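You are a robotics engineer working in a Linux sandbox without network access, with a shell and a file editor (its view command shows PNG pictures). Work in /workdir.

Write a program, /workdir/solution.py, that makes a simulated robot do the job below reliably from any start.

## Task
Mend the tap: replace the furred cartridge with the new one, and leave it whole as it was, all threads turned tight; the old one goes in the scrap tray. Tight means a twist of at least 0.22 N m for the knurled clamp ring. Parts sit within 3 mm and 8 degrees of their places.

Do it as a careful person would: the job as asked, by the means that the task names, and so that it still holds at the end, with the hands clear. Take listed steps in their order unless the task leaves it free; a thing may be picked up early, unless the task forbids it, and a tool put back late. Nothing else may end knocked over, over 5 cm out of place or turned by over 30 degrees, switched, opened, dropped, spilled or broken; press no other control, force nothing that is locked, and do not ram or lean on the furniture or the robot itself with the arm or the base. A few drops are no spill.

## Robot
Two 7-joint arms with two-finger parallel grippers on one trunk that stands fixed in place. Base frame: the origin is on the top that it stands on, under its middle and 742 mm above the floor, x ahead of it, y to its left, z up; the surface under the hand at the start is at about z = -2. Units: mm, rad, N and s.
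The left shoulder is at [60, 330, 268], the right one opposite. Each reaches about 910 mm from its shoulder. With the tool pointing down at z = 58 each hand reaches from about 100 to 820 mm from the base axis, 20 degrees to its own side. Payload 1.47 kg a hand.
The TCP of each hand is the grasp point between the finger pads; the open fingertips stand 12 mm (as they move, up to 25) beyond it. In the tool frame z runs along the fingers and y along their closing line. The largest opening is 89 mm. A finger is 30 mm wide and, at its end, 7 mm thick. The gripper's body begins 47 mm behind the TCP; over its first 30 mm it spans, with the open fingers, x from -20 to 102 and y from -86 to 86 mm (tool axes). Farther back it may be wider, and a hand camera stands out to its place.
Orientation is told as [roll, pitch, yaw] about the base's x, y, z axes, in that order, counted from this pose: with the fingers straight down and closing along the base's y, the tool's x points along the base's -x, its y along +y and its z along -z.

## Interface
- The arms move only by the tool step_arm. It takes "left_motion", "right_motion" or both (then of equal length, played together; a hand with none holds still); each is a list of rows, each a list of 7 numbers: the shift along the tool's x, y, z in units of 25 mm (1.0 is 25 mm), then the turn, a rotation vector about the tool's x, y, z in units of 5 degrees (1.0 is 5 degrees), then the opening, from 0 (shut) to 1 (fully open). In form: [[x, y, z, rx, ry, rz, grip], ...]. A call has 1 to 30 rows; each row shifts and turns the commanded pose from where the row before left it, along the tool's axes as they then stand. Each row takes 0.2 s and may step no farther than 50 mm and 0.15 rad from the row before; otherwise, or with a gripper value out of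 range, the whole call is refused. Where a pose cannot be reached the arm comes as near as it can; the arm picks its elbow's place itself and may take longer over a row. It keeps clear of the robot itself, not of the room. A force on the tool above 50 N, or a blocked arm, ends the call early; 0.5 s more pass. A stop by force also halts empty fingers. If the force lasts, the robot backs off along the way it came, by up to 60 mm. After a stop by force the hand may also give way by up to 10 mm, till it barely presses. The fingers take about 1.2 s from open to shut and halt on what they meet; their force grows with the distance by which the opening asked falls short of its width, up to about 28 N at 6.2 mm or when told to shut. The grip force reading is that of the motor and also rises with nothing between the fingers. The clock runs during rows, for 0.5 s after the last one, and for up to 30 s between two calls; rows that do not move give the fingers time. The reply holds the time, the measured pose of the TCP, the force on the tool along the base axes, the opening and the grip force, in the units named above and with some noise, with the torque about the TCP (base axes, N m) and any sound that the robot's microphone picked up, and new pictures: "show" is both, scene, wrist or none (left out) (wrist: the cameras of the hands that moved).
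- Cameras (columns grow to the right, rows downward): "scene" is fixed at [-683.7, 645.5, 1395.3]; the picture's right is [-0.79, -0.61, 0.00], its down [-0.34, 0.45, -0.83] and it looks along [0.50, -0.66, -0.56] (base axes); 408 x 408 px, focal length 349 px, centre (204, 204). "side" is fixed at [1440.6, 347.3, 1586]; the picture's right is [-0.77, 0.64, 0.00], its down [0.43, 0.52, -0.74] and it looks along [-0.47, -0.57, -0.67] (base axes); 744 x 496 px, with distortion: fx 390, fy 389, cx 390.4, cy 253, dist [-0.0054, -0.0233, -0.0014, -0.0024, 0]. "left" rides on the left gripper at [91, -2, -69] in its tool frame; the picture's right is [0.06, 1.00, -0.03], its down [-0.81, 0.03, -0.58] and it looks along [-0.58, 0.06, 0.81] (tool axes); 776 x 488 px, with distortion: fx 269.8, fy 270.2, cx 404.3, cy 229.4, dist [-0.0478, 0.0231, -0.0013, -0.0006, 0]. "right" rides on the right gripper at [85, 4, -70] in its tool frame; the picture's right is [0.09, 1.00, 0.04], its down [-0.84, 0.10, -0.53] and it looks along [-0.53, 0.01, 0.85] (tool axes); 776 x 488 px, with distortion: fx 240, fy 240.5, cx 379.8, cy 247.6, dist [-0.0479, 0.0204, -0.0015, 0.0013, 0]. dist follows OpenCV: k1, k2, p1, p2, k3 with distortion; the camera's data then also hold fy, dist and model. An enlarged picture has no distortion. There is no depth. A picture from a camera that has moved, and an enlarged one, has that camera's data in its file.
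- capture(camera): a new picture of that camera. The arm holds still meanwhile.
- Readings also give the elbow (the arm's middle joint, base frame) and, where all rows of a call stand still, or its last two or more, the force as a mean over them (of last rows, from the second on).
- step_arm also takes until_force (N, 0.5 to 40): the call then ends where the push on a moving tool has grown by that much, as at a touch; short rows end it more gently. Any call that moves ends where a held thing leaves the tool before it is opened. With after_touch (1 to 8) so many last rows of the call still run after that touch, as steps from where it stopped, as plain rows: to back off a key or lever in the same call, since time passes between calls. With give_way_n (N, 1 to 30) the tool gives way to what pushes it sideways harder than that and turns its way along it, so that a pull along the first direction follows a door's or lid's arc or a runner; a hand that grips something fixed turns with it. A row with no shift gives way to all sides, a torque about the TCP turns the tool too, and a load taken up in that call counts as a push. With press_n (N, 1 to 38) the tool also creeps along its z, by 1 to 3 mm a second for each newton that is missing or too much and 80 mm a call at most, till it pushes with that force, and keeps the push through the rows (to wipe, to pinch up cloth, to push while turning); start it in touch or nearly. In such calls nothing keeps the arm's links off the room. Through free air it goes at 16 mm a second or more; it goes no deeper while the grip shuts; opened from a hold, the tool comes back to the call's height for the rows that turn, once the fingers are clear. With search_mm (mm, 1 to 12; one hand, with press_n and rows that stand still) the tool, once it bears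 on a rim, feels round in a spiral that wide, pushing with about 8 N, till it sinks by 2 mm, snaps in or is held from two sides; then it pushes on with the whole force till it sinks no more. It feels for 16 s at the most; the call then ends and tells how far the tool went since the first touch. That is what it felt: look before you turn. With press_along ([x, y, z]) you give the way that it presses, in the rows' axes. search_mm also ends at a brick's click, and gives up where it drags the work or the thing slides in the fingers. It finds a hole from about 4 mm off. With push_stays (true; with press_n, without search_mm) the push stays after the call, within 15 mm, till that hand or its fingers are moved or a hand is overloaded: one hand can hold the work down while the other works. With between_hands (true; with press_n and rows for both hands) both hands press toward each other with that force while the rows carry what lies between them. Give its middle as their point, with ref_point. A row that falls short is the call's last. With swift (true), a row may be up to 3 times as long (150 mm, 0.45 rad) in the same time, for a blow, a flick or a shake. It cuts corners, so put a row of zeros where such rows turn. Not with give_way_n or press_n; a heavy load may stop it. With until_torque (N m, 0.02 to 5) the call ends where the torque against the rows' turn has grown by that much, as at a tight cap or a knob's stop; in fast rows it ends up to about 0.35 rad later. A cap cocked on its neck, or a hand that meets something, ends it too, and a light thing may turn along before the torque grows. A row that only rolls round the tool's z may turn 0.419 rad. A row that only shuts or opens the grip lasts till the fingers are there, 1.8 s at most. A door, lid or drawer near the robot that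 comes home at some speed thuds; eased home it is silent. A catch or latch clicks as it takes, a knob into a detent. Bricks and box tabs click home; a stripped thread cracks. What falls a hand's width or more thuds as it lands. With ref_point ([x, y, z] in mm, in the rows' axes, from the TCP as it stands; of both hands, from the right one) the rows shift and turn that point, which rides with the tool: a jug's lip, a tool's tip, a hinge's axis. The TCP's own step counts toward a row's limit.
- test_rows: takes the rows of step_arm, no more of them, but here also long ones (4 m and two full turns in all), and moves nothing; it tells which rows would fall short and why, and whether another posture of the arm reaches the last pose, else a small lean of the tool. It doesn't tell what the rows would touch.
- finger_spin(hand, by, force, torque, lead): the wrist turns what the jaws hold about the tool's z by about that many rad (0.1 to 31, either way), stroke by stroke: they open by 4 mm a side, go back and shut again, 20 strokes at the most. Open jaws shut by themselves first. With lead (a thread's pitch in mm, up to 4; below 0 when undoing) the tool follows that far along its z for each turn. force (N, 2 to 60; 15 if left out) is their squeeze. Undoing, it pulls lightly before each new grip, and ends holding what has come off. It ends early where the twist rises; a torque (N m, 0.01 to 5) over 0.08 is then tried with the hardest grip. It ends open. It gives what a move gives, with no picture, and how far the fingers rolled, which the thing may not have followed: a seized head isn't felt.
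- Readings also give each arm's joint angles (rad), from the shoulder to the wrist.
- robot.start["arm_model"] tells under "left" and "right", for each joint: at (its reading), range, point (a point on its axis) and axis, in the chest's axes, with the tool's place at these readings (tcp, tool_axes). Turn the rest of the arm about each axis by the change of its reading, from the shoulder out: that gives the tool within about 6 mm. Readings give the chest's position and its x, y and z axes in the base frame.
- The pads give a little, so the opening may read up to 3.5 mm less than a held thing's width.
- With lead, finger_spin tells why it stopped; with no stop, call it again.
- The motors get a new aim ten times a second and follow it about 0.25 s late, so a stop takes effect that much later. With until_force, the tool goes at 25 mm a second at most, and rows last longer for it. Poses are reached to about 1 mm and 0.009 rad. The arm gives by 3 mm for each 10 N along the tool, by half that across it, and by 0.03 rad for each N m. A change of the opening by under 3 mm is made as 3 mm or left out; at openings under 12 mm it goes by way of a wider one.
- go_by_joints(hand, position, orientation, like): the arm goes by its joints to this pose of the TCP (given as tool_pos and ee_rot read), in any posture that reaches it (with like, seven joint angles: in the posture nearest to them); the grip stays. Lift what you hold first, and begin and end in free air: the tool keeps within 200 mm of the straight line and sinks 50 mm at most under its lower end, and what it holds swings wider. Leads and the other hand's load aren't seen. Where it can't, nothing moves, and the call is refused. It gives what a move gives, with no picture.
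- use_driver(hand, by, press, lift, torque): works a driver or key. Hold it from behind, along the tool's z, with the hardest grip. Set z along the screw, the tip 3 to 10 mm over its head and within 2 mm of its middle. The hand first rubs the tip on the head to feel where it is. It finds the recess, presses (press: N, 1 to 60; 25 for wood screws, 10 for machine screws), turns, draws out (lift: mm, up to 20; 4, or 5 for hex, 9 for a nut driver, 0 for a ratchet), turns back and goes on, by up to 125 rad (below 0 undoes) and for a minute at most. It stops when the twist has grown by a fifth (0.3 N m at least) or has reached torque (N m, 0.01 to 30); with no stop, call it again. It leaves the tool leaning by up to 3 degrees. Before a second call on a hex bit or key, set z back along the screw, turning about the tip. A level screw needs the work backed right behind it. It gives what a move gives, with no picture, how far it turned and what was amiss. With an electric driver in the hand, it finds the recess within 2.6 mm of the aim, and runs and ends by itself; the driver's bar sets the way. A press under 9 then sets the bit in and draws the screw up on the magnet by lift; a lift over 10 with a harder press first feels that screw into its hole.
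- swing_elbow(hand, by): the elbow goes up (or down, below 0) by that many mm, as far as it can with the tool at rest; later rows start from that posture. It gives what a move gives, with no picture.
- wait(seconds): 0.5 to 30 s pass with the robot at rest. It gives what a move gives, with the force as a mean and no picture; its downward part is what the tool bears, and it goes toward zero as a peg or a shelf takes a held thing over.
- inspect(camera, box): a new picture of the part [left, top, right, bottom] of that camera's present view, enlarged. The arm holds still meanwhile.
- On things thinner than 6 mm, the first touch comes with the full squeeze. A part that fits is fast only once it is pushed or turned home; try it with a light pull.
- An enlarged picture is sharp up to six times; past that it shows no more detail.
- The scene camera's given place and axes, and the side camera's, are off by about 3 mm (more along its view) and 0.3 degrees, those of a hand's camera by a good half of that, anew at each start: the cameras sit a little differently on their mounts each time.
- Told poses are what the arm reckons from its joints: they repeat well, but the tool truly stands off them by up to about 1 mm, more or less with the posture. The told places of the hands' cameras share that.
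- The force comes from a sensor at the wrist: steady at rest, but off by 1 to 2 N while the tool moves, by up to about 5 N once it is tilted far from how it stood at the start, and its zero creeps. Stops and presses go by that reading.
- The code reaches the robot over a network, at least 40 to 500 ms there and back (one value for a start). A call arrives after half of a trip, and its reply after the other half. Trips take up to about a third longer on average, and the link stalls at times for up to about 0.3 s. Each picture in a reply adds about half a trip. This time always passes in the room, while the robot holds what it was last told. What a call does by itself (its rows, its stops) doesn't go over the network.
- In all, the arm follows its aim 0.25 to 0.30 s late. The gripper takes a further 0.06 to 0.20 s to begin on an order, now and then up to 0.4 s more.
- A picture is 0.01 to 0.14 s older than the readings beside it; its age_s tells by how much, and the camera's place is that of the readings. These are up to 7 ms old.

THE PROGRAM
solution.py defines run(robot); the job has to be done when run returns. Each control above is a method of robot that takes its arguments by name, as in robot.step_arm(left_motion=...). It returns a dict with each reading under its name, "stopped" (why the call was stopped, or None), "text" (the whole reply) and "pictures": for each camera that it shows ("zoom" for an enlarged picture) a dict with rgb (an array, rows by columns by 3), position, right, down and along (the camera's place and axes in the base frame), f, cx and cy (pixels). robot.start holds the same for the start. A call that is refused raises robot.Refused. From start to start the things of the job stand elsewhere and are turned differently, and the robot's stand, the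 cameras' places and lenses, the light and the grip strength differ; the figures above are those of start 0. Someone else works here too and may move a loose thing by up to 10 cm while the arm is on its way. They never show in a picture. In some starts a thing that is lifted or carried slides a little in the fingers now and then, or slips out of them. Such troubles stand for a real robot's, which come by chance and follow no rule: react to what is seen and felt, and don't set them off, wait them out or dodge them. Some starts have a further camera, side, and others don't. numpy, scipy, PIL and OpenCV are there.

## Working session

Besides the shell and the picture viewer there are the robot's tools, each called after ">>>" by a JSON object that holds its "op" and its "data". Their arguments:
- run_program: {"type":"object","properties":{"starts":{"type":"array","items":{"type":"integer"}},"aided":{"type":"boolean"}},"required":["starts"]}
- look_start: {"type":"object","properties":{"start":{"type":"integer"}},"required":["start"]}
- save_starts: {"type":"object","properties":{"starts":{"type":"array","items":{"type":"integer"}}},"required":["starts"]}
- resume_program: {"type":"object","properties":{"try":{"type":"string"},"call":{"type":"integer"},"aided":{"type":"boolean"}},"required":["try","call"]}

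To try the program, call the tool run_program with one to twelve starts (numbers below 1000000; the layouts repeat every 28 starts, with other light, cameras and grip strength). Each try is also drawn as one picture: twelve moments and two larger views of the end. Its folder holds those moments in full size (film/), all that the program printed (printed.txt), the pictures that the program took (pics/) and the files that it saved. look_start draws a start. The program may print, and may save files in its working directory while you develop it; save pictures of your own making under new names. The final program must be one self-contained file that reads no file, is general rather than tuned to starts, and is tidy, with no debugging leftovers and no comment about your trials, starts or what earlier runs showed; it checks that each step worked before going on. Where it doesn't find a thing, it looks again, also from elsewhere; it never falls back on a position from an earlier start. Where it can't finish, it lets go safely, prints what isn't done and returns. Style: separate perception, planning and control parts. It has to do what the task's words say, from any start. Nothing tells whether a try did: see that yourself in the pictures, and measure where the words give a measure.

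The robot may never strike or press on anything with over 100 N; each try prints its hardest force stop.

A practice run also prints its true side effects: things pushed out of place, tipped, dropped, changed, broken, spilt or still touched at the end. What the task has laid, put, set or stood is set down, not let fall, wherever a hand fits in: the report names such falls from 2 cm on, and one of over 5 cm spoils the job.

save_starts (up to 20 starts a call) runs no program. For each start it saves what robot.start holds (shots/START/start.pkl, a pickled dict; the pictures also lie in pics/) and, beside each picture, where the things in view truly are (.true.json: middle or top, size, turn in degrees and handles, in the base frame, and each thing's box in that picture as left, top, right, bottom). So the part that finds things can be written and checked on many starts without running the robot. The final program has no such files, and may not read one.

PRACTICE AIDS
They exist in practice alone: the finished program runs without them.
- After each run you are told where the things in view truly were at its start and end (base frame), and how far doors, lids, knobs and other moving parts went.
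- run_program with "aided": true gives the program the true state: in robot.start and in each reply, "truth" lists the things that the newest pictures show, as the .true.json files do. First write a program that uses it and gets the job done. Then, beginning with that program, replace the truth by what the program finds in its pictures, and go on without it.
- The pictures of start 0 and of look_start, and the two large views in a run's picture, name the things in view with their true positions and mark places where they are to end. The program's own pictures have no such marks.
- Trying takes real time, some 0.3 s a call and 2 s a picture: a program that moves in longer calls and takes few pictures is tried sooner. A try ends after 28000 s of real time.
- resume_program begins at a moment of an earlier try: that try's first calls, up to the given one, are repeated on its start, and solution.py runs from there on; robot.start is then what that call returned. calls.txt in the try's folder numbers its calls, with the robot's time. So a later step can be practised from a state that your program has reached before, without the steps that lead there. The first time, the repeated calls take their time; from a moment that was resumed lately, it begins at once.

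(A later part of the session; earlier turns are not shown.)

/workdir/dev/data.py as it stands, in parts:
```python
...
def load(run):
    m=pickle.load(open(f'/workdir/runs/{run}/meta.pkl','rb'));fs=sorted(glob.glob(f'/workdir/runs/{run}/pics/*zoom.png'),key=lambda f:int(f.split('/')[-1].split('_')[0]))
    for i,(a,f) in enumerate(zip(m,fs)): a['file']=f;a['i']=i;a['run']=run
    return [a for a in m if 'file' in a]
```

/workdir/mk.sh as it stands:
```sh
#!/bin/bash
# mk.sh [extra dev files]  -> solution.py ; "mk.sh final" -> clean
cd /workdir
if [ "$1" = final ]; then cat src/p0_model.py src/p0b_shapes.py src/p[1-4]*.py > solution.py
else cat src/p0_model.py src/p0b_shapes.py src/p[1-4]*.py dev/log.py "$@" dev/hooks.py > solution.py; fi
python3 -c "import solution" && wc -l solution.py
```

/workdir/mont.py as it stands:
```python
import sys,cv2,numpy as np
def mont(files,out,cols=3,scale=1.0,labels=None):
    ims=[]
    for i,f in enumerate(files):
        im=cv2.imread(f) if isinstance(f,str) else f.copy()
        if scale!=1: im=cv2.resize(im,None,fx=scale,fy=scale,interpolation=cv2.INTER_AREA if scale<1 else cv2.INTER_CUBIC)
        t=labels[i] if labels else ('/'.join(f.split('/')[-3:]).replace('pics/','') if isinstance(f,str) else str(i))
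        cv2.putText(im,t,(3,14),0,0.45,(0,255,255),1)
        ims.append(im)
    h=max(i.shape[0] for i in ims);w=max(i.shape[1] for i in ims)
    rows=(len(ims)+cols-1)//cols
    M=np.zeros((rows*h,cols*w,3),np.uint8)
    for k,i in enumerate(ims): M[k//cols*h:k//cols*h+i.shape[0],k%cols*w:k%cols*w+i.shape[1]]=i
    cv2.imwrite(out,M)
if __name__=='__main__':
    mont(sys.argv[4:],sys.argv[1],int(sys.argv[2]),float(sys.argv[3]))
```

>>> {"op": "run_program", "data": {"starts": [1020,1021,1022,1023,1024,1025,1026,1027,1028,1029,1030,1031]}}

```text
start 1020: the program ran to its end; ended at 1630 s after 758 calls; force stops 0; side effects: none; picture: runs/053_start1020/film.png
truly, at the start (base frame, mm): mixer tap middle [384.0, -198.0, 75.0], turned -59.0 degrees; new cartridge middle [127.0, 13.0, 39.0], turned 63.0 degrees; tap dome middle [350.0, -143.0, 156.0], turned -59.0 degrees; tap lever middle [370.0, -175.0, 189.0], turned -59.0 degrees; scrap tray top [35.0, 149.0, -1.0], turned -60.0 degrees; tap leaflet middle [614.0, 26.0, 128.0], turned -52.0 degrees
truly, at the end (base frame, mm): mixer tap middle [384.0, -198.0, 75.0], turned -59.0 degrees; new cartridge middle [349.0, -143.0, 154.0], turned -58.0 degrees; tap dome middle [351.0, -143.0, 156.0], turned -58.0 degrees; tap lever middle [371.0, -175.0, 189.0], turned -58.0 degrees; furred cartridge middle [35.0, 169.0, 32.0], turned -120.0 degrees; scrap tray top [35.0, 149.0, -1.0], turned -60.0 degrees
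Trying again: the furred cartridge found nothing to stand on
The clamp ring is turned tight with 0.53 N m.
Trying again: the lever is not seen where it was
Trying again: the part left the fingers
Trying again: the part left the fingers
Trying again: the part left the fingers
The tap is mended.

start 1021: the program ran to its end; ended at 1043 s after 481 calls; force stops 0; side effects: none; picture: runs/053_start1021/film.png
truly, at the start (base frame, mm): mixer tap middle [303.0, -212.0, 79.0], turned -130.0 degrees; new cartridge middle [218.0, 42.0, 39.0], turned -160.0 degrees; tap dome middle [349.0, -157.0, 168.0], turned -130.0 degrees; tap lever middle [322.0, -189.0, 205.0], turned -130.0 degrees; scrap tray top [215.0, 221.0, -4.0], turned -80.0 degrees
truly, at the end (base frame, mm): mixer tap middle [303.0, -212.0, 79.0], turned -130.0 degrees; new cartridge middle [348.0, -156.0, 167.0], turned -129.0 degrees; tap dome middle [349.0, -157.0, 168.0], turned -127.0 degrees; tap lever middle [323.0, -189.0, 205.0], turned -130.0 degrees; scrap tray top [215.0, 221.0, -4.0], turned -80.0 degrees
The clamp ring is turned tight with 0.47 N m.
The tap is mended.

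start 1022: the program ran to its end; ended at 1078 s after 534 calls; force stops 0; side effects: none; picture: runs/053_start1022/film.png
truly, at the start (base frame, mm): mixer tap middle [277.0, 462.0, 79.0], turned 62.0 degrees; new cartridge middle [219.0, 10.0, 41.0], turned 69.0 degrees; tap dome middle [244.0, 402.0, 163.0], turned 62.0 degrees; tap lever middle [263.0, 437.0, 198.0], turned 62.0 degrees; scrap tray top [197.0, -183.0, -1.0], turned 91.0 degrees; cartridge stand middle [218.0, 11.0, 5.0], turned 59.0 degrees
truly, at the end (base frame, mm): mixer tap middle [276.0, 461.0, 79.0], turned 62.0 degrees; new cartridge middle [245.0, 400.0, 162.0], turned 61.0 degrees; tap dome middle [244.0, 401.0, 163.0], turned 62.0 degrees; tap lever middle [263.0, 436.0, 198.0], turned 62.0 degrees; furred cartridge middle [207.0, -171.0, 33.0], turned -62.0 degrees; scrap tray top [197.0, -183.0, -1.0], turned 91.0 degrees
The clamp ring is turned tight with 0.55 N m.
The tap is mended.

start 1023: the program ran to its end; ended at 1097 s after 531 calls; force stops 0; side effects: none; picture: runs/053_start1023/film.png
truly, at the start (base frame, mm): mixer tap middle [270.0, -177.0, 88.0], turned -82.0 degrees; new cartridge middle [192.0, 167.0, 46.0], turned 42.0 degrees; tap dome middle [260.0, -103.0, 181.0], turned -82.0 degrees; tap lever middle [266.0, -146.0, 220.0], turned -82.0 degrees; scrap tray top [199.0, 339.0, -1.0], turned -108.0 degrees; tap leaflet middle [590.0, -108.0, 128.0], turned -89.0 degrees
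truly, at the end (base frame, mm): mixer tap middle [271.0, -177.0, 88.0], turned -82.0 degrees; new cartridge middle [258.0, -103.0, 180.0], turned -82.0 degrees; tap dome middle [260.0, -103.0, 181.0], turned -81.0 degrees; tap lever middle [266.0, -146.0, 220.0], turned -82.0 degrees; furred cartridge middle [183.0, 340.0, 37.0], turned -18.0 degrees; scrap tray top [199.0, 339.0, -1.0], turned -108.0 degrees
The clamp ring is turned tight with 0.64 N m.
The tap is mended.

start 1024: the program ran to its end; ended at 1100 s after 509 calls; force stops 0; side effects: none; picture: runs/053_start1024/film.png
truly, at the start (base frame, mm): mixer tap middle [297.0, -174.0, 78.0], turned -85.0 degrees; new cartridge middle [244.0, 312.0, 40.0], turned -27.0 degrees; tap dome middle [291.0, -107.0, 162.0], turned -85.0 degrees; tap lever middle [295.0, -146.0, 196.0], turned -85.0 degrees; scrap tray top [240.0, 465.0, -1.0], turned -102.0 degrees; cartridge stand middle [244.0, 314.0, 4.0], turned -82.0 degrees; tap leaflet middle [661.0, -43.0, 127.0], turned -94.0 degrees
truly, at the end (base frame, mm): mixer tap middle [297.0, -174.0, 78.0], turned -85.0 degrees; new cartridge middle [289.0, -107.0, 161.0], turned -85.0 degrees; tap dome middle [291.0, -107.0, 162.0], turned -85.0 degrees; tap lever middle [295.0, -146.0, 196.0], turned -84.0 degrees; furred cartridge middle [231.0, 450.0, 32.0], turned 14.0 degrees; scrap tray top [240.0, 465.0, -1.0], turned -102.0 degrees
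The clamp ring is turned tight with 0.63 N m.
The tap is mended.

start 1025: the program ran to its end; ended at 1016 s after 531 calls; force stops 0; side effects: none; picture: runs/053_start1025/film.png
truly, at the start (base frame, mm): mixer tap middle [322.0, -232.0, 85.0], turned -73.0 degrees; new cartridge middle [204.0, 10.0, 46.0], turned -6.0 degrees; tap dome middle [302.0, -165.0, 172.0], turned -73.0 degrees; tap lever middle [314.0, -205.0, 208.0], turned -73.0 degrees; scrap tray top [228.0, 214.0, 3.0], turned -109.0 degrees
truly, at the end (base frame, mm): mixer tap middle [322.0, -232.0, 85.0], turned -73.0 degrees; new cartridge middle [300.0, -166.0, 171.0], turned -74.0 degrees; tap dome middle [301.0, -165.0, 172.0], turned -74.0 degrees; tap lever middle [313.0, -204.0, 208.0], turned -74.0 degrees; scrap tray top [228.0, 214.0, 3.0], turned -109.0 degrees
Trying again: the clamp ring is not seen where it was
The clamp ring is turned tight with 0.49 N m.
The tap is mended.

start 1026: the program ran to its end; ended at 969 s after 558 calls; force stops 0; side effects: none; picture: runs/053_start1026/film.png
truly, at the start (base frame, mm): mixer tap middle [260.0, 172.0, 74.0], turned 92.0 degrees; new cartridge middle [129.0, -27.0, 36.0], turned -175.0 degrees; tap dome middle [262.0, 104.0, 159.0], turned 92.0 degrees; tap lever middle [261.0, 144.0, 194.0], turned 92.0 degrees; scrap tray top [125.0, -170.0, -6.0], turned 91.0 degrees
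truly, at the end (base frame, mm): mixer tap middle [260.0, 172.0, 74.0], turned 92.0 degrees; new cartridge middle [263.0, 103.0, 158.0], turned 89.0 degrees; tap dome middle [261.0, 103.0, 159.0], turned -157.0 degrees; tap lever middle [260.0, 143.0, 195.0], turned 91.0 degrees; furred cartridge middle [132.0, -163.0, 29.0], turned 120.0 degrees; scrap tray top [125.0, -170.0, -6.0], turned 91.0 degrees
Trying again: the furred cartridge found nothing to stand on
The clamp ring is turned tight with 0.61 N m.
Trying again: the dome is not seen where it was
The tap is mended.

start 1027: the program ran to its end; ended at 1109 s after 561 calls; force stops 0; side effects: none; picture: runs/053_start1027/film.png
truly, at the start (base frame, mm): mixer tap middle [312.0, -367.0, 81.0], turned -24.0 degrees; new cartridge middle [227.0, 50.0, 43.0], turned -105.0 degrees; tap dome middle [251.0, -340.0, 165.0], turned -24.0 degrees; tap lever middle [287.0, -356.0, 199.0], turned -24.0 degrees; scrap tray top [198.0, 224.0, 2.0], turned -55.0 degrees; cartridge stand middle [228.0, 50.0, 7.0], turned -93.0 degrees
truly, at the end (base frame, mm): mixer tap middle [312.0, -367.0, 81.0], turned -24.0 degrees; new cartridge middle [249.0, -341.0, 163.0], turned -23.0 degrees; tap dome middle [250.0, -340.0, 165.0], turned -24.0 degrees; tap lever middle [286.0, -355.0, 199.0], turned -24.0 degrees; furred cartridge middle [214.0, 207.0, 36.0], turned 30.0 degrees; scrap tray top [198.0, 224.0, 2.0], turned -55.0 degrees
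Trying again: the part left the fingers
The clamp ring is turned tight with 0.48 N m.
The tap is mended.

start 1028: the program ran to its end; ended at 1083 s after 537 calls; force stops 0; side effects: none; picture: runs/053_start1028/film.png
truly, at the start (base frame, mm): mixer tap middle [270.0, -219.0, 80.0], turned -80.0 degrees; new cartridge middle [162.0, 36.0, 39.0], turned 73.0 degrees; tap dome middle [257.0, -148.0, 170.0], turned -80.0 degrees; tap lever middle [264.0, -189.0, 207.0], turned -80.0 degrees; scrap tray top [182.0, 183.0, -5.0], turned -101.0 degrees
truly, at the end (base frame, mm): mixer tap middle [270.0, -219.0, 80.0], turned -80.0 degrees; new cartridge middle [255.0, -148.0, 168.0], turned -80.0 degrees; tap dome middle [257.0, -148.0, 170.0], turned -80.0 degrees; tap lever middle [264.0, -189.0, 207.0], turned -80.0 degrees; furred cartridge middle [186.0, 168.0, 31.0], turned -71.0 degrees; scrap tray top [182.0, 183.0, -5.0], turned -101.0 degrees
The clamp ring is turned tight with 0.57 N m.
Trying again: the lever is not seen where it was
The tap is mended.

start 1029: the program ran to its end; ended at 1041 s after 566 calls; force stops 0; side effects: none; picture: runs/053_start1029/film.png
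truly, at the start (base frame, mm): mixer tap middle [242.0, -225.0, 76.0], turned -83.0 degrees; new cartridge middle [166.0, 22.0, 38.0], turned -128.0 degrees; tap dome middle [235.0, -156.0, 162.0], turned -83.0 degrees; tap lever middle [239.0, -196.0, 197.0], turned -83.0 degrees; scrap tray top [164.0, 163.0, -4.0], turned -86.0 degrees; tap leaflet middle [550.0, -289.0, 124.0], turned -85.0 degrees
truly, at the end (base frame, mm): mixer tap middle [241.0, -225.0, 76.0], turned -83.0 degrees; new cartridge middle [232.0, -156.0, 161.0], turned -83.0 degrees; tap dome middle [233.0, -156.0, 162.0], turned -83.0 degrees; tap lever middle [238.0, -196.0, 197.0], turned -83.0 degrees; furred cartridge middle [170.0, 149.0, 30.0], turned -174.0 degrees; scrap tray top [164.0, 163.0, -4.0], turned -86.0 degrees
Trying again: the clamp ring is not seen where it was
The clamp ring is turned tight with 0.54 N m.
The tap is mended.

start 1030: the program ran to its end; ended at 902 s after 504 calls; force stops 0; side effects: none; picture: runs/053_start1030/film.png
truly, at the start (base frame, mm): mixer tap middle [197.0, -104.0, 75.0], turned -62.0 degrees; new cartridge middle [152.0, 235.0, 38.0], turned 164.0 degrees; tap dome middle [166.0, -46.0, 158.0], turned -62.0 degrees; tap lever middle [184.0, -80.0, 192.0], turned -62.0 degrees; scrap tray top [216.0, 461.0, -3.0], turned -59.0 degrees; tap leaflet middle [597.0, -68.0, 126.0], turned -92.0 degrees
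truly, at the end (base frame, mm): mixer tap middle [197.0, -104.0, 75.0], turned -62.0 degrees; new cartridge middle [164.0, -46.0, 157.0], turned -61.0 degrees; tap dome middle [165.0, -46.0, 158.0], turned -61.0 degrees; tap lever middle [183.0, -80.0, 192.0], turned -62.0 degrees; furred cartridge middle [217.0, 472.0, 31.0], turned 62.0 degrees; scrap tray top [216.0, 461.0, -2.0], turned -59.0 degrees
The clamp ring is turned tight with 0.55 N m.
The tap is mended.

start 1031: the program ran to its end; ended at 1012 s after 515 calls; force stops 0; side effects: none; picture: runs/053_start1031/film.png
truly, at the start (base frame, mm): mixer tap middle [318.0, -191.0, 80.0], turned -97.0 degrees; new cartridge middle [222.0, 67.0, 42.0], turned 14.0 degrees; tap dome middle [326.0, -122.0, 167.0], turned -97.0 degrees; tap lever middle [321.0, -162.0, 203.0], turned -97.0 degrees; scrap tray top [249.0, 228.0, -1.0], turned -69.0 degrees
truly, at the end (base frame, mm): mixer tap middle [318.0, -190.0, 80.0], turned -97.0 degrees; new cartridge middle [325.0, -120.0, 166.0], turned -97.0 degrees; tap dome middle [326.0, -121.0, 167.0], turned -97.0 degrees; tap lever middle [321.0, -161.0, 203.0], turned -96.0 degrees; furred cartridge middle [261.0, 217.0, 34.0], turned -67.0 degrees; scrap tray top [249.0, 228.0, -1.0], turned -69.0 degrees
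The clamp ring is turned tight with 0.59 N m.
The tap is mended.
```

View /workdir/runs/053_start1020/film.png

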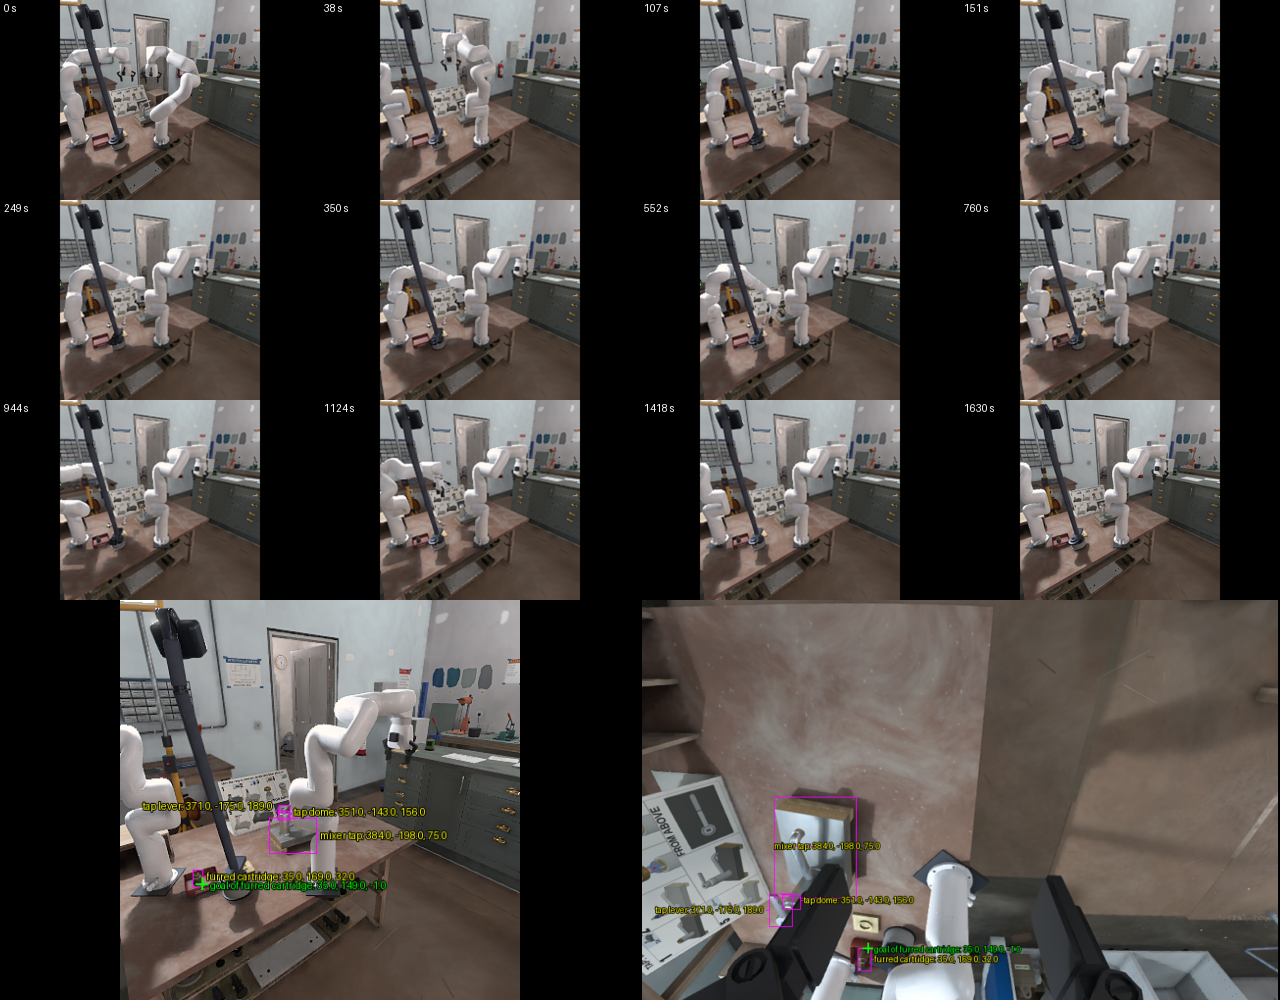

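View /workdir/runs/053_start1021/film.png

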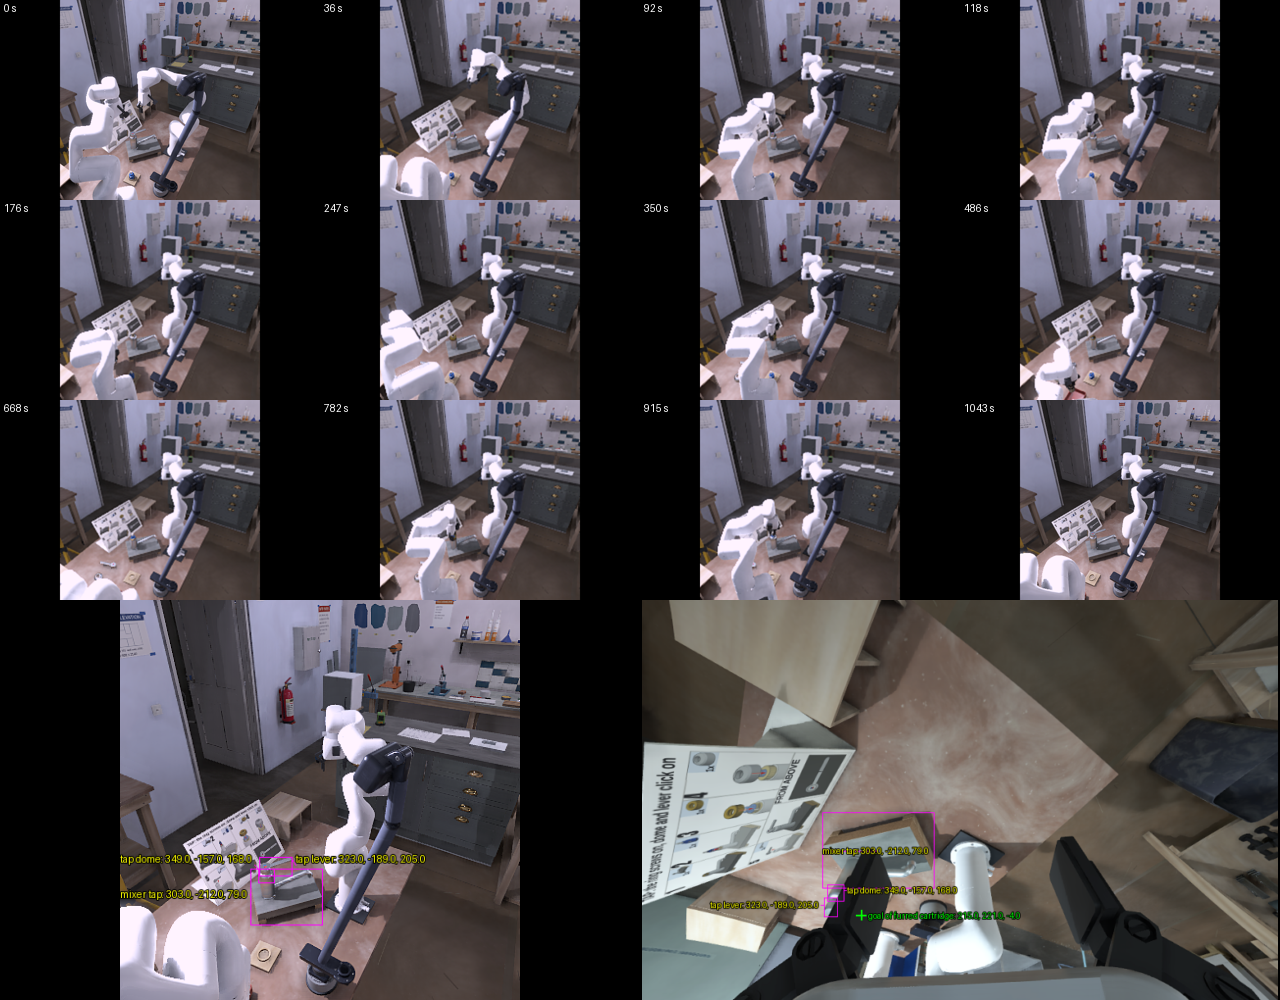

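```bash
cd /workdir && cp solution.py dev/final_053.py && ls runs/053_start1020 runs/053_start1020/film && ls runs/053_start1020/pics | wc -l && sed -n 1,5p runs/053_start1020/calls.txt | cut -c1-300; cat dev/log.py | head -80; cat dev/hooks.py; cat lg.sh
```

```text
runs/053_start1020:
calls.txt
film
film.png
pics
printed.txt
solution.py

runs/053_start1020/film:
00_0s.png
01_38s.png
02_107s.png
03_151s.png
04_249s.png
05_350s.png
06_552s.png
07_760s.png
08_944s.png
09_1124s.png
10_1418s.png
11_1630s.png
200
1 5.7 s step_arm
2 6.8 s swing_elbow
3 12.7 s step_arm
4 13.8 s swing_elbow
5 14.9 s step_arm

class Spy:
    """Development only: logs calls, keeps camera data and truth."""
    def __init__(s,robot):
        import pickle
        s.r=robot;s.start=robot.start;s.Refused=robot.Refused;s.n=0;s.meta=[];s.tag='';s.read=dict(robot.start);s.truth={};s.f=open('log.txt','w')
        s.take(robot.start);s.t0=__import__('time').time()
    def take(s,r):
        s.seen={}
        for t in r.get('truth',[]) or []:
            s.seen[t['name']+(' top' if 'top' in t else '')]=t
        s.truth.update(s.seen)
    def note(s,*a):
        print('#',*a,file=s.f,flush=True)
    def __getattr__(s,name):
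        def call(**k):
            import pickle
            r=getattr(s.r,name)(**k);s.n+=1
            if name=='inspect':
                s.take(r);h=k['camera'];p=r['pictures']['zoom']
                s.meta.append(dict(n=s.n,tag=s.tag,hand=h,pos=s.read.get(h+'_tool_pos'),rot=s.read.get(h+'_ee_rot'),width=s.read.get(h+'_width'),truth=s.seen,cam={a:b for a,b in p.items() if a!='rgb'}))
                pickle.dump(s.meta,open('meta.pkl','wb'))
                print(s.n,'PIC',len(s.meta)-1,h,s.tag,'rt',int(__import__('time').time()-s.t0),file=s.f,flush=True)
            elif name=='test_rows':
                print(s.n,'test',r['text'][:160],file=s.f,flush=True)
            elif 'clock' in r:
                s.read.update(r)
                h=k.get('hand') or ('left' if 'left_motion' in k else 'right')
                o={a:b for a,b in k.items() if not a.endswith('motion') and a!='hand'}
                ex=[l for l in r['text'].split('\n') if not l.startswith(('left_','right_','clock','chest')) and 'joints allow' not in l and 'so far' not in l]
                if 'leant' in r['text']: print('LEANT',s.n,ex)
                e=np.degrees(r[h+'_ee_rot']).round(1).tolist()
                print(s.n,r['clock'],h[0],name if name!='step_arm' else len(k[h+'_motion']),r[h+'_tool_pos'],e,'F',r[h+'_ft_force'],'T',r[h+'_torque'],'w',r[h+'_width'],r[h+'_gripper_force'],'el',int(r[h+'_elbow'][2]),'j%.1f,%.1f,%.1f'%tuple(r[h+'_joint angles'][:3]),o or '',' | '.join(ex)[:300],file=s.f,flush=True)
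            return r
        return call

_run=run
def run(robot):
    import time,traceback,pickle,builtins
    t0=time.time();spy=Spy(robot);G=globals();J=G['JOB']=[None]
    NM={LEVER:'tap lever',DOME:'tap dome',RING:'knurled clamp ring',OLD:'furred cartridge',NEW:'new cartridge',None:'mixer tap'}
    def say(*a): builtins.print(f'[{spy.n}]',*[str(x).replace('Trying again: ','').split('. Not done')[0] for x in a]);spy.note('PRINT',*a)
    G['print']=lambda *a,**k: builtins.print(*a,**k) if k else say(*a)
    def err(part,pose):
        t=spy.seen.get(NM[part]);s=J[0].scene.scale
        if pose is None: return 'None'+(f" true {t['centre']} tilt {t['tilt']}" if t else '')
        if not t: return f'at {pose.p.round(1).tolist()} yaw {math.degrees(pose.yaw):.1f} t {math.degrees(pose.tilt):.1f}'
        c={LEVER:(39.3,0,16.95),DOME:(0,0,14.5),RING:(0,0,7.5),None:(67.1,0,82.65)}.get(part,(0,-1.35,33.65))
        e=(pose.apply(np.array(c)*s)-t['centre']).round(1).tolist()
        return f"err {e} yaw {math.degrees(wrap(pose.yaw-math.radians(t['yaw'])))*(part is None or part.keyed):.1f} t {math.degrees(pose.tilt):.1f}/{t['tilt']}"
    last=[0]
    def spied(name):
        f=G[name]
        def g(*a,**k):
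            r=f(*a,**k);last[0]=r.score
            if name=='search_any_way_up' and len(a[3])==1 and r.score>0.36: spy.note('  hint %.2f'%r.score,err(a[0],r.pose))
            return r
        G[name]=g
    for n in('best_of','search_any_way_up'): spied(n)
    def hook(name):
        f=getattr(Job,name)
        def g(self,*a,**k):
            J[0]=self;part=next((x for x in a if isinstance(x,Part)),None);old=spy.tag;spy.tag=name+' '+((part or self.held).name if part or self.held else '')
            if not name.startswith('see_'): spy.note('>',spy.tag,*[f'{x.hand} {x.strain:.2f} w{x.width:.0f} pitch {math.degrees(math.pi-x.tool.tilt):.0f} room {x.room} way {x.way_out.round(2)}' for x in a if isinstance(x,Grasp)])
            if name in('hunt','see_fallen'):
                sc=self.scene;pickle.dump(dict(part=part.name,pic=len(spy.meta),spot=a[1:],tap=(sc.tap.p,sc.tap.R),scale=sc.scale,tray=(sc.tray.p,sc.tray.R),stand=sc.stand,fitted=[p.name for p in sc.fitted],loose={p.name:(q.p,q.R) for p,q in sc.loose.items()}),open('states.pkl','ab'))
            try: r=f(self,*a,**k)
            except Trouble:
                spy.note('!',spy.tag,'%.2f'%last[0]);raise
            finally: tag=spy.tag+' %.2f'%last[0];spy.tag=old
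            sc=self.scene
            if name in('see_tap','measure_tap','survey'): spy.note('<',tag,err(None,sc.tap),'s %.3f'%sc.scale)
            if name=='measure_tap':
                c=self.arm.correction;spy.note('corr',c.p.round(2),(Rotation.from_matrix(c.R).as_rotvec()*1e3).round(1),self.fitter,'s %.3f'%sc.scale,'z %.1f'%sc.table)
                pickle.dump(dict(hand=self.fitter,p=c.p,R=c.R,s=sc.scale,z=sc.table,top=sc.top),open('cal.pkl','wb'))
            if name in('see_close','see_on_tap','see_loose','see_fallen'): spy.note('<',tag,err(part,r if name!='see_fallen' else r.pose if r.score>0.3 else None))
            if name=='hunt': say('found',part.name,'tilt %.0f z %.0f'%(math.degrees(r.tilt),r.p[2]-sc.table))
            if name=='see_held': spy.note('<',tag,err(self.held,self.arm.pose@self.hold),'hold',(self.hold.p-sc.grasp(self.held).inverse().p).round(1))
            if name=='close_on': spy.note('<',tag,err(part,a[1]))
            if name=='press_top': spy.note('<',tag,'gap %.1f'%(r-sc.seat(part).p[2]-part.top*sc.scale),self.arm.heard)
            if name=='screw_on': spy.note('<',tag,'twist %.2f'%self.arm.twist)
            if name=='enter': spy.note('<',tag,'over seat %.1f'%(self.arm.p[2]-r),self.arm.force.round(1))
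            return r
        setattr(Job,name,g)
    for n in 'slide_out see_close survey measure_tap see_tap see_on_tap see_held see_loose see_fallen see_tray hunt close_on pick fetch set_down park draw_off pull unscrew scrap in_tray enter push_on screw_on press_top let_go hand_over'.split():
        if hasattr(Job,n): hook(n)
    try: (G.get('dev_run') or _run)(spy)
    except Exception: say(traceback.format_exc()[-700:])
    say('real',int(time.time()-t0),'cpu',int(time.process_time()))
#!/bin/bash
# lg.sh run from to
awk -v a=$2 -v b=$3 '/^[0-9]/{n=$1+0} n>=a&&n<=b' /workdir/runs/$1/log.txt | grep -v 'every row is in reach\|hint 0.[345]' | sed -E 's/^([0-9]+) [0-9.]+ ([lr]) /\1 \2 /; s/ T \[[^]]*\]//; s/, /,/g; s/stopped in row/stop/; s/the force on the tool changed by as much as was asked//; s/head pan,tilt: \[[^]]*\]//; s/; the commanded pose is now the measured one//' | cut -c1-${4:-170}
```

```bash
cd /workdir && cat > dev/traypic.py <<'E'
import sys,glob,json,numpy as np
from PIL import Image
run=sys.argv[1];p=np.array([float(v) for v in sys.argv[2:5]])
out=[]
for f in sorted(glob.glob(f'runs/{run}/pics/*.json')):
    if 'true' in f: continue
    d=json.load(open(f))
    v=p-np.array(d['position']);z=v@np.array(d['along'])
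    if z<=0: continue
    x=v@np.array(d['right'])/z*d['f']+d['cx'];y=v@np.array(d['down'])/z*d['f']+d['cy']
    w,h=Image.open(f.replace('.json','.png')).size
    if 20<x<w-20 and 20<y<h-20: out.append((f.split('/')[-1],int(x),int(y),int(z)))
print(out)
E
ls runs/053_start1021/pics | head -4; python3 dev/traypic.py 053_start1021 215 221 20
```

```text
000_left.json
000_left.png
000_right.json
000_right.png
[('000_left.json', 494, 67, 440), ('000_right.json', 724, 56, 377), ('000_side.json', 448, 435, 1696), ('008_zoom.json', 504, 317, 622), ('011_zoom.json', 416, 406, 641), ('013_zoom.json', 319, 329, 607), ('023_zoom.json', 34, 350, 632), ('025_zoom.json', 145, 425, 659), ('028_zoom.json', 220, 335, 621), ('243_zoom.json', 386, 266, 249), ('247_zoom.json', 395, 244, 237), ('248_zoom.json', 359, 49, 237), ('256_zoom.json', 380, 287, 356), ('259_zoom.json', 395, 250, 357), ('445_zoom.json', 295, 306, 506), ('500_zoom.json', 724, 151, 429)]
```

```bash
cd /workdir && python3 mont.py m.png 2 0.6 runs/053_start1021/pics/{256,259,445,500}_zoom.png && ./mk.sh
```

```text
2085 solution.py
```

View /workdir/m.png

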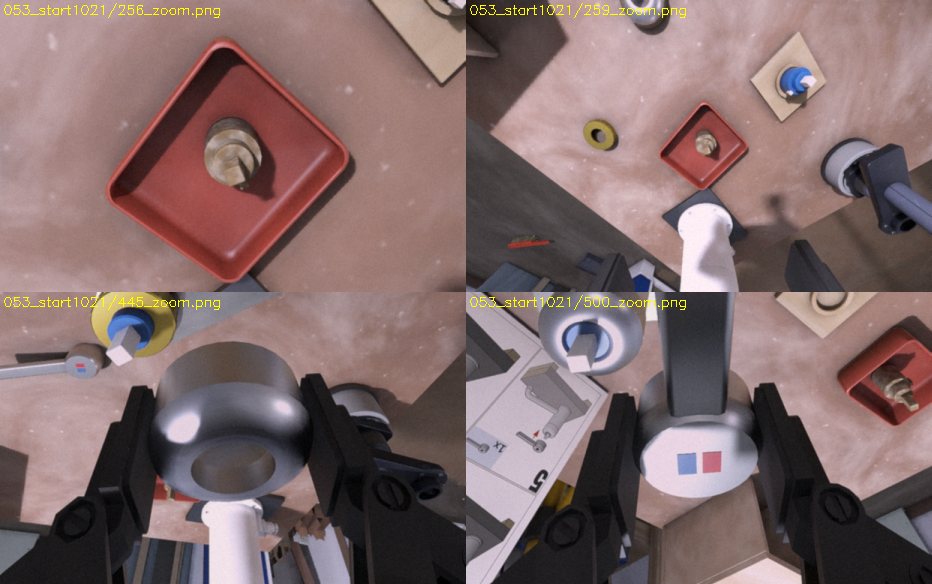

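>>> {"op": "run_program", "data": {"starts": [1020,1026], "aided": true}}

```text
start 1020: the program ran to its end; ended at 1125 s after 567 calls; force stops 0; side effects: none; picture: runs/054_start1020/film.png
truly, at the start (base frame, mm): mixer tap middle [384.0, -198.0, 75.0], turned -59.0 degrees; new cartridge middle [127.0, 13.0, 39.0], turned 63.0 degrees; tap dome middle [350.0, -143.0, 156.0], turned -59.0 degrees; tap lever middle [370.0, -175.0, 189.0], turned -59.0 degrees; scrap tray top [35.0, 149.0, -1.0], turned -60.0 degrees; tap leaflet middle [614.0, 26.0, 128.0], turned -52.0 degrees
truly, at the end (base frame, mm): mixer tap middle [385.0, -197.0, 75.0], turned -59.0 degrees; new cartridge middle [350.0, -142.0, 154.0], turned -59.0 degrees; tap dome middle [351.0, -142.0, 156.0], turned -58.0 degrees; tap lever middle [370.0, -174.0, 189.0], turned -59.0 degrees; furred cartridge middle [35.0, 169.0, 32.0], turned -119.0 degrees; scrap tray top [35.0, 149.0, -1.0], turned -60.0 degrees
[236] the furred cartridge found nothing to stand on
[445] The clamp ring is turned tight with 0.47 N m.
[562] The tap is mended.
[567] real 1224 cpu 65

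start 1026: the program ran to its end; ended at 921 s after 546 calls; force stops 0; side effects: none; picture: runs/054_start1026/film.png
truly, at the start (base frame, mm): mixer tap middle [260.0, 172.0, 74.0], turned 92.0 degrees; new cartridge middle [129.0, -27.0, 36.0], turned -175.0 degrees; tap dome middle [262.0, 104.0, 159.0], turned 92.0 degrees; tap lever middle [261.0, 144.0, 194.0], turned 92.0 degrees; scrap tray top [125.0, -170.0, -6.0], turned 91.0 degrees
truly, at the end (base frame, mm): mixer tap middle [259.0, 171.0, 74.0], turned 91.0 degrees; new cartridge middle [263.0, 103.0, 158.0], turned 89.0 degrees; tap dome middle [261.0, 103.0, 159.0], turned 91.0 degrees; tap lever middle [260.0, 143.0, 194.0], turned 92.0 degrees; furred cartridge middle [124.0, -164.0, 29.0], turned 88.0 degrees; scrap tray top [125.0, -170.0, -6.0], turned 91.0 degrees
[215] the furred cartridge found nothing to stand on
[417] The clamp ring is turned tight with 0.64 N m.
[540] The tap is mended.
[545] real 1057 cpu 67
```

```bash
cd /workdir && ./lg.sh 054_start1020 222 285 230; echo; ./lg.sh 054_start1026 205 222 230
```

```text
222 l 3 [350.9,-141.3,192.4] [0.0,-0.2,121.6] F [-0.2,1.1,-11.9] w 22.0 28.1 el 531 j1.1,0.3,-0.1  
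223 l 3 [351.2,-140.9,194.7] [0.1,-0.3,121.6] F [-1.7,1.6,-12.2] w 22.0 27.9 el 531 j1.1,0.3,-0.1  
224 l 3 [350.9,-141.2,198.6] [0.0,-0.2,121.6] F [-0.4,1.9,-11.5] w 22.0 28.3 el 532 j1.1,0.3,-0.1  
225 l 3 [351.5,-142.0,206.3] [0.1,0.4,121.6] F [0.5,-2.2,0.5] w 22.0 28.1 el 533 j1.1,0.3,-0.1  
226 l 3 [351.6,-141.3,207.5] [0.2,0.3,121.6] F [0.1,-2.8,-1.3] w 22.0 27.8 el 533 j1.1,0.3,-0.1  
227 l 6 [351.6,-140.5,226.2] [0.1,0.1,121.6] F [-0.1,-0.3,-0.4] w 22.0 28.0 el 534 j1.1,0.3,-0.1  
229 l 26 [67.2,128.7,170.2] [-0.1,0.3,-145.6] F [-0.2,-0.6,-0.1] w 22.0 28.1 el 459 j1.3,-1.0,0.3  
230 PIC 23 left scrap  rt 520
232 l 11 [19.7,142.2,168.7] [0.1,0.1,-148.4] F [0.0,-0.2,-0.1] w 22.0 27.9 el 436 j1.4,-1.1,0.4  
233 PIC 24 left scrap  rt 528
# > set_down furred cartridge
234 PIC 25 left see_held furred cartridge rt 533
# < see_held furred cartridge 0.68 err [-0.0,-0.3,-0.4] yaw 1.6 t 0.8/2 hold [-1.  -0.   0.4]
235 l 6 [19.9,142.4,79.0] [-0.1,0.5,-143.3] F [-0.2,-0.4,-0.1] w 22.0 27.8 el 487 j1.5,-0.9,0.4  
236 l 19 [19.8,142.1,73.9] [-0.1,0.5,-143.3] F [-0.4,-0.1,0.0] w 22.0 27.9 el 494 j1.5,-0.9,0.4 {'until_force': 3.5} 
# ! set_down furred cartridge 0.68
# ! scrap  0.68
# PRINT Trying again: the furred cartridge found nothing to stand on
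# > let_go furred cartridge
# > park furred cartridge
238 l 30 [141.9,-11.5,243.1] [-0.1,0.2,87.7] F [-0.3,-0.6,0.1] w 22.0 27.7 el 550 j1.9,-0.5,-0.5  
239 l 14 [236.1,-45.6,116.5] [-0.2,0.4,28.9] F [-0.3,-0.6,-0.1] w 22.0 28.1 el 561 j2.0,-0.0,-0.8  
240 l 8 [236.0,-45.8,89.5] [0.0,0.8,28.9] F [-0.4,-0.3,-0.1] w 22.0 28.2 el 558 j2.0,0.1,-0.8 {'until_force': 5.0} 
# > set_down furred cartridge
241 PIC 26 left see_held furred cartridge rt 558
# < see_held furred cartridge 0.78 err [0.6,1.6,0.2] yaw 0.8 t 0.5/1 hold [-1.3  0.   0.5]
242 l 1 [236.5,-47.2,75.7] [0.2,1.3,29.4] F [0.0,-0.3,0.1] w 22.0 28.0 el 554 j2.0,0.1,-0.9  
243 l 19 [236.9,-48.2,56.0] [0.2,1.3,29.3] F [-0.4,-0.2,0.7] w 22.0 27.8 el 547 j2.0,0.2,-0.8 {'until_force': 3.5} stop 10 (left hand): ; the commanded pose now lies on the row's line,as far along as the tool got
244 l 3 [236.9,-46.9,56.1] [0.2,1.3,29.3] F [-0.4,-0.4,0.5] w 43.6 0.0 el 547 j2.0,0.2,-0.8  
245 l 3 [237.0,-47.4,106.3] [0.1,1.3,29.3] F [-0.5,-0.5,0.4] w 43.6 0.0 el 560 j2.0,0.0,-0.9  
246 l 3 [237.0,-47.4,106.0] [0.2,1.3,29.3] F [-0.5,-0.4,0.3] w 65.5 0.1 el 560 j2.0,0.0,-0.9  
247 l 3 [237.2,-47.0,156.9] [0.1,1.3,29.4] F [-0.6,-0.3,0.3] w 65.5 0.0 el 563 j2.0,-0.1,-0.8  
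# > scrap 
# > in_tray 
249 l 19 [235.5,-46.3,303.5] [-0.1,0.2,114.9] F [-0.4,-0.4,0.1] w 65.5 0.1 el 563 j1.8,-0.3,-0.6  
250 l 3 [235.6,-46.3,303.5] [-0.1,0.2,114.9] F [-0.3,-0.3,0.1] w 88.9 0.1 el 563 j1.8,-0.3,-0.6  
251 PIC 27 left see_loose furred cartridge rt 575
# < see_loose furred cartridge 0.59 err [1.0,1.8,-2.2] yaw 0.2 t 0.5/0
# > fetch furred cartridge
253 l 5 [235.5,-46.2,303.6] [-0.1,0.2,115.4] F [-0.2,-0.3,0.2] w 88.9 0.1 el 563 j1.8,-0.3,-0.6  
254 PIC 28 left see_loose furred cartridge rt 579
# < see_loose furred cartridge 0.60 err [0.8,2.0,-2.6] yaw -0.0 t 0.5/0
# > pick furred cartridge left 0.48 w22 pitch 17 room 22.0 way [0. 0. 1.]
256 l 12 [236.5,-52.7,111.3] [0.0,-18.0,92.6] F [-0.7,-0.6,-0.3] w 43.9 0.2 el 539 j1.8,0.3,-0.6  
257 r wait [329.1,-659.4,429.7] [-0.1,0.2,129.1] F [0.4,0.3,-0.1] w 88.9 0.0 el 565 j-0.4,-0.1,-0.5 {'seconds': 0.5} 
258 PIC 29 left see_close furred cartridge rt 588
259 r wait [329.1,-659.4,429.7] [-0.1,0.2,129.1] F [0.5,0.3,0.0] w 88.9 0.1 el 565 j-0.4,-0.1,-0.5 {'seconds': 0.5} 
260 PIC 30 left see_close furred cartridge rt 589
# < see_close furred cartridge 0.75 err [0.8,2.7,-1.2] yaw -1.8 t 0.0/0
# > close_on furred cartridge left 0.48 w22 pitch 17 room 22.0 way [0. 0. 1.]
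261 l 3 [235.8,-53.3,111.6] [0.1,-17.3,90.8] F [-0.6,-0.7,-0.4] w 43.9 0.0 el 540 j1.8,0.3,-0.6  
262 l 3 [235.9,-53.3,111.6] [0.1,-17.3,90.8] F [-0.5,-0.7,-0.5] w 43.9 0.0 el 540 j1.8,0.3,-0.6  
263 l 3 [236.9,-52.2,112.5] [0.1,-17.3,90.8] F [-0.5,-0.7,-0.6] w 43.9 0.0 el 540 j1.8,0.3,-0.6  
264 l 3 [236.3,-52.8,112.0] [-0.2,-17.0,90.9] F [-0.5,-0.8,-0.4] w 43.9 0.0 el 541 j1.8,0.3,-0.6  
265 l 13 [236.1,-52.4,57.8] [-0.2,-17.0,90.9] F [-0.3,-0.8,-0.3] w 43.9 0.1 el 525 j1.8,0.4,-0.6 {'until_force': 7} 
266 l 3 [236.1,-52.5,57.9] [-0.2,-17.0,90.9] F [-0.6,-0.8,-0.2] w 22.0 28.2 el 525 j1.8,0.4,-0.6  
267 l 3 [236.1,-52.5,57.9] [-0.2,-17.0,90.9] F [-0.4,-0.9,-0.2] w 22.0 28.5 el 525 j1.8,0.4,-0.6  
# < close_on furred cartridge 0.75 err [0.8,2.7,-1.2] yaw -1.8 t 0.0/0
268 l 6 [236.1,-52.0,78.2] [-0.2,-17.0,90.9] F [-0.7,-0.7,-0.8] w 22.0 27.9 el 533 j1.8,0.3,-0.6  
269 l 7 [236.0,-52.2,329.4] [-0.2,-17.1,91.0] F [-0.5,-0.8,-1.3] w 22.0 28.3 el 559 j1.7,0.0,-0.6  
270 l 14 [510.0,329.5,431.2] [0.0,0.1,-179.9] F [0.1,-0.7,0.4] w 22.0 28.2 el 561 j1.3,-0.1,-1.2  
271 l swing_elbow [509.7,329.7,430.5] [0.0,0.0,-180.0] F [-0.3,-0.3,0.0] w 22.0 28.2 el 561 j1.3,-0.1,-1.2 {'by': 400} left hand out of reach,approached as far as the arm can: row 1
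272 l go_by_joints [509.7,329.9,430.1] [0.0,0.2,179.9] F [-0.3,-0.3,-0.1] w 22.0 27.8 el 563 j0.1,-0.0,-0.1 {'position': [510.0,330.0,430.0],'orientation': [0,0,3.141592653589793],'like': [0,-0.05,0,1.55,0,1.65,0]} 
274 l 30 [231.1,70.9,171.9] [0.1,-0.1,151.9] F [-0.1,-0.1,-0.3] w 22.0 28.5 el 546 j0.6,-0.5,0.4  
275 l 19 [36.6,155.9,173.1] [0.2,-17.5,131.6] F [-0.4,-0.1,-0.5] w 22.0 27.7 el 481 j1.0,-0.9,0.4  
276 PIC 31 left scrap  rt 624
278 l 15 [40.4,164.8,171.7] [0.0,-17.0,130.9] F [-0.3,-0.5,-0.7] w 22.0 27.8 el 473 j1.0,-1.0,0.4  
279 PIC 32 left scrap  rt 633
# > set_down furred cartridge
280 PIC 33 left see_held furred cartridge rt 637
# < see_held furred cartridge 0.69 err [-0.7,1.0,0.1] yaw -0.3 t 0.6/1 hold [12.2  0.2  1. ]
281 l 7 [40.0,165.7,80.8] [-0.3,-16.6,134.7] F [-0.7,-0.5,-0.5] w 22.0 28.1 el 505 j1.0,-0.8,0.6  
282 l 19 [39.7,165.6,62.0] [-0.3,-16.6,134.7] F [-0.4,-0.3,0.3] w 22.0 27.8 el 519 j1.0,-0.7,0.6 {'until_force': 3.5} stop 10 (left hand): ; the commanded pose now lies on the row's line,as far along as the tool got
283 l 3 [39.7,165.4,61.9] [-0.3,-16.6,134.7] F [-0.4,-0.4,-0.1] w 43.9 0.0 el 518 j1.0,-0.7,0.6  
284 l 3 [39.9,165.7,112.6] [-0.2,-16.5,134.7] F [-0.4,-0.4,-0.4] w 43.9 0.1 el 485 j1.0,-0.9,0.5  
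# > in_tray 

205 r 3 [261.1,102.9,212.4] [0.1,-0.2,-115.5] F [-0.5,-0.5,-0.8] w 23.1 28.1 el 558 j0.5,0.1,0.6  
206 r 6 [261.5,102.4,232.3] [0.1,-0.2,-115.5] F [0.2,0.3,-1.1] w 23.1 27.9 el 560 j0.5,0.0,0.6  
208 r 21 [150.2,-138.3,172.0] [0.1,0.0,-116.5] F [0.2,0.2,-1.1] w 23.1 27.8 el 465 j0.8,-1.0,0.3  
209 PIC 23 right scrap  rt 448
211 r 5 [131.8,-148.5,165.5] [-0.1,-0.1,-117.0] F [0.3,0.2,-0.9] w 23.1 27.7 el 443 j0.8,-1.1,0.4  
212 PIC 24 right scrap  rt 454
# > set_down furred cartridge
213 PIC 25 right see_held furred cartridge rt 458
# < see_held furred cartridge 0.74 err [-0.2,-0.9,0.3] yaw -1.9 t 0.3/0 hold [-0.3 -0.2 -0.7]
214 r 7 [131.4,-147.7,75.4] [0.1,0.0,-116.1] F [0.1,0.1,-0.9] w 23.1 27.9 el 495 j0.9,-0.9,0.4  
215 r 19 [131.4,-147.7,69.7] [0.1,0.0,-116.1] F [0.2,0.1,-1.0] w 23.1 27.8 el 499 j0.9,-0.8,0.4 {'until_force': 3.5} 
# ! set_down furred cartridge 0.74
# ! scrap  0.74
# PRINT Trying again: the furred cartridge found nothing to stand on
# > let_go furred cartridge
# > park furred cartridge
217 r 9 [235.5,-109.1,112.0] [0.3,0.0,-92.5] F [0.3,0.4,-1.0] w 23.1 27.9 el 551 j0.7,-0.5,0.2  
218 r 8 [235.7,-109.7,85.4] [0.2,0.0,-92.6] F [0.3,0.5,-1.0] w 23.1 28.3 el 558 j0.7,-0.4,0.2 {'until_force': 5.0} 
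# > set_down furred cartridge
219 PIC 26 right see_held furred cartridge rt 471
# < see_held furred cartridge 0.68 err [-0.0,-1.6,0.3] yaw -2.8 t 0.2/0 hold [-0.3 -0.2 -0.7]
220 r 1 [235.9,-109.0,71.5] [0.3,-0.5,-92.1] F [0.3,0.3,-0.9] w 23.1 28.0 el 561 j0.7,-0.3,0.2  
221 r 19 [236.2,-108.6,52.6] [0.3,-0.5,-92.1] F [0.0,0.5,-0.1] w 23.1 27.2 el 563 j0.7,-0.3,0.2 {'until_force': 3.5}  | stop 10 (right hand): ; the commanded pose now lies on the row's line,as far along as the tool got
222 r 3 [236.2,-108.6,52.6] [0.3,-0.5,-92.1] F [0.1,0.3,-0.5] w 45.1 0.1 el 563 j0.7,-0.3,0.2  
```

```bash
cd /workdir && grep -l "nothing to stand" runs/*/printed.txt; sed -n 212,222p runs/054_start1026/calls.txt; grep "^21[45] " runs/054_start1026/log.txt; cat > solution.py <<'E'
def run(robot):
    rows=[[0,0,0.1,0,0,0,0]]*17+[[0]*7]*2
    print(robot.test_rows(right_motion=rows)['text'])
    r=robot.step_arm(right_motion=rows,until_force=3.5)
    print(r['text'],r['stopped'])
    r=robot.step_arm(right_motion=rows[8:],until_force=3.5)
    print(r['text'],r['stopped'])
E
```

```text
runs/028_start299/printed.txt
runs/038_start289/printed.txt
runs/041_start328/printed.txt
runs/053_start1020/printed.txt
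runs/053_start1026/printed.txt
runs/054_start1020/printed.txt
runs/054_start1026/printed.txt
212 398.7 s inspect
213 400.5 s inspect
214 403.0 s step_arm
215 407.4 s step_arm
216 408.0 s test_rows
217 410.4 s step_arm
218 412.6 s step_arm
219 412.7 s inspect
220 413.9 s step_arm
221 416.4 s step_arm
222 418.0 s step_arm
214 403.0 r 7 [131.4, -147.7, 75.4] [0.1, 0.0, -116.1] F [0.1, 0.1, -0.9] T [0.0, 0.01, 0.01] w 23.1 27.9 el 495 j0.9,-0.9,0.4  head pan, tilt: [0.145, 1.047]
215 407.4 r 19 [131.4, -147.7, 69.7] [0.1, 0.0, -116.1] F [0.2, 0.1, -1.0] T [-0.01, 0.02, 0.02] w 23.1 27.8 el 499 j0.9,-0.8,0.4 {'until_force': 3.5} head pan, tilt: [0.145, 1.047]
```

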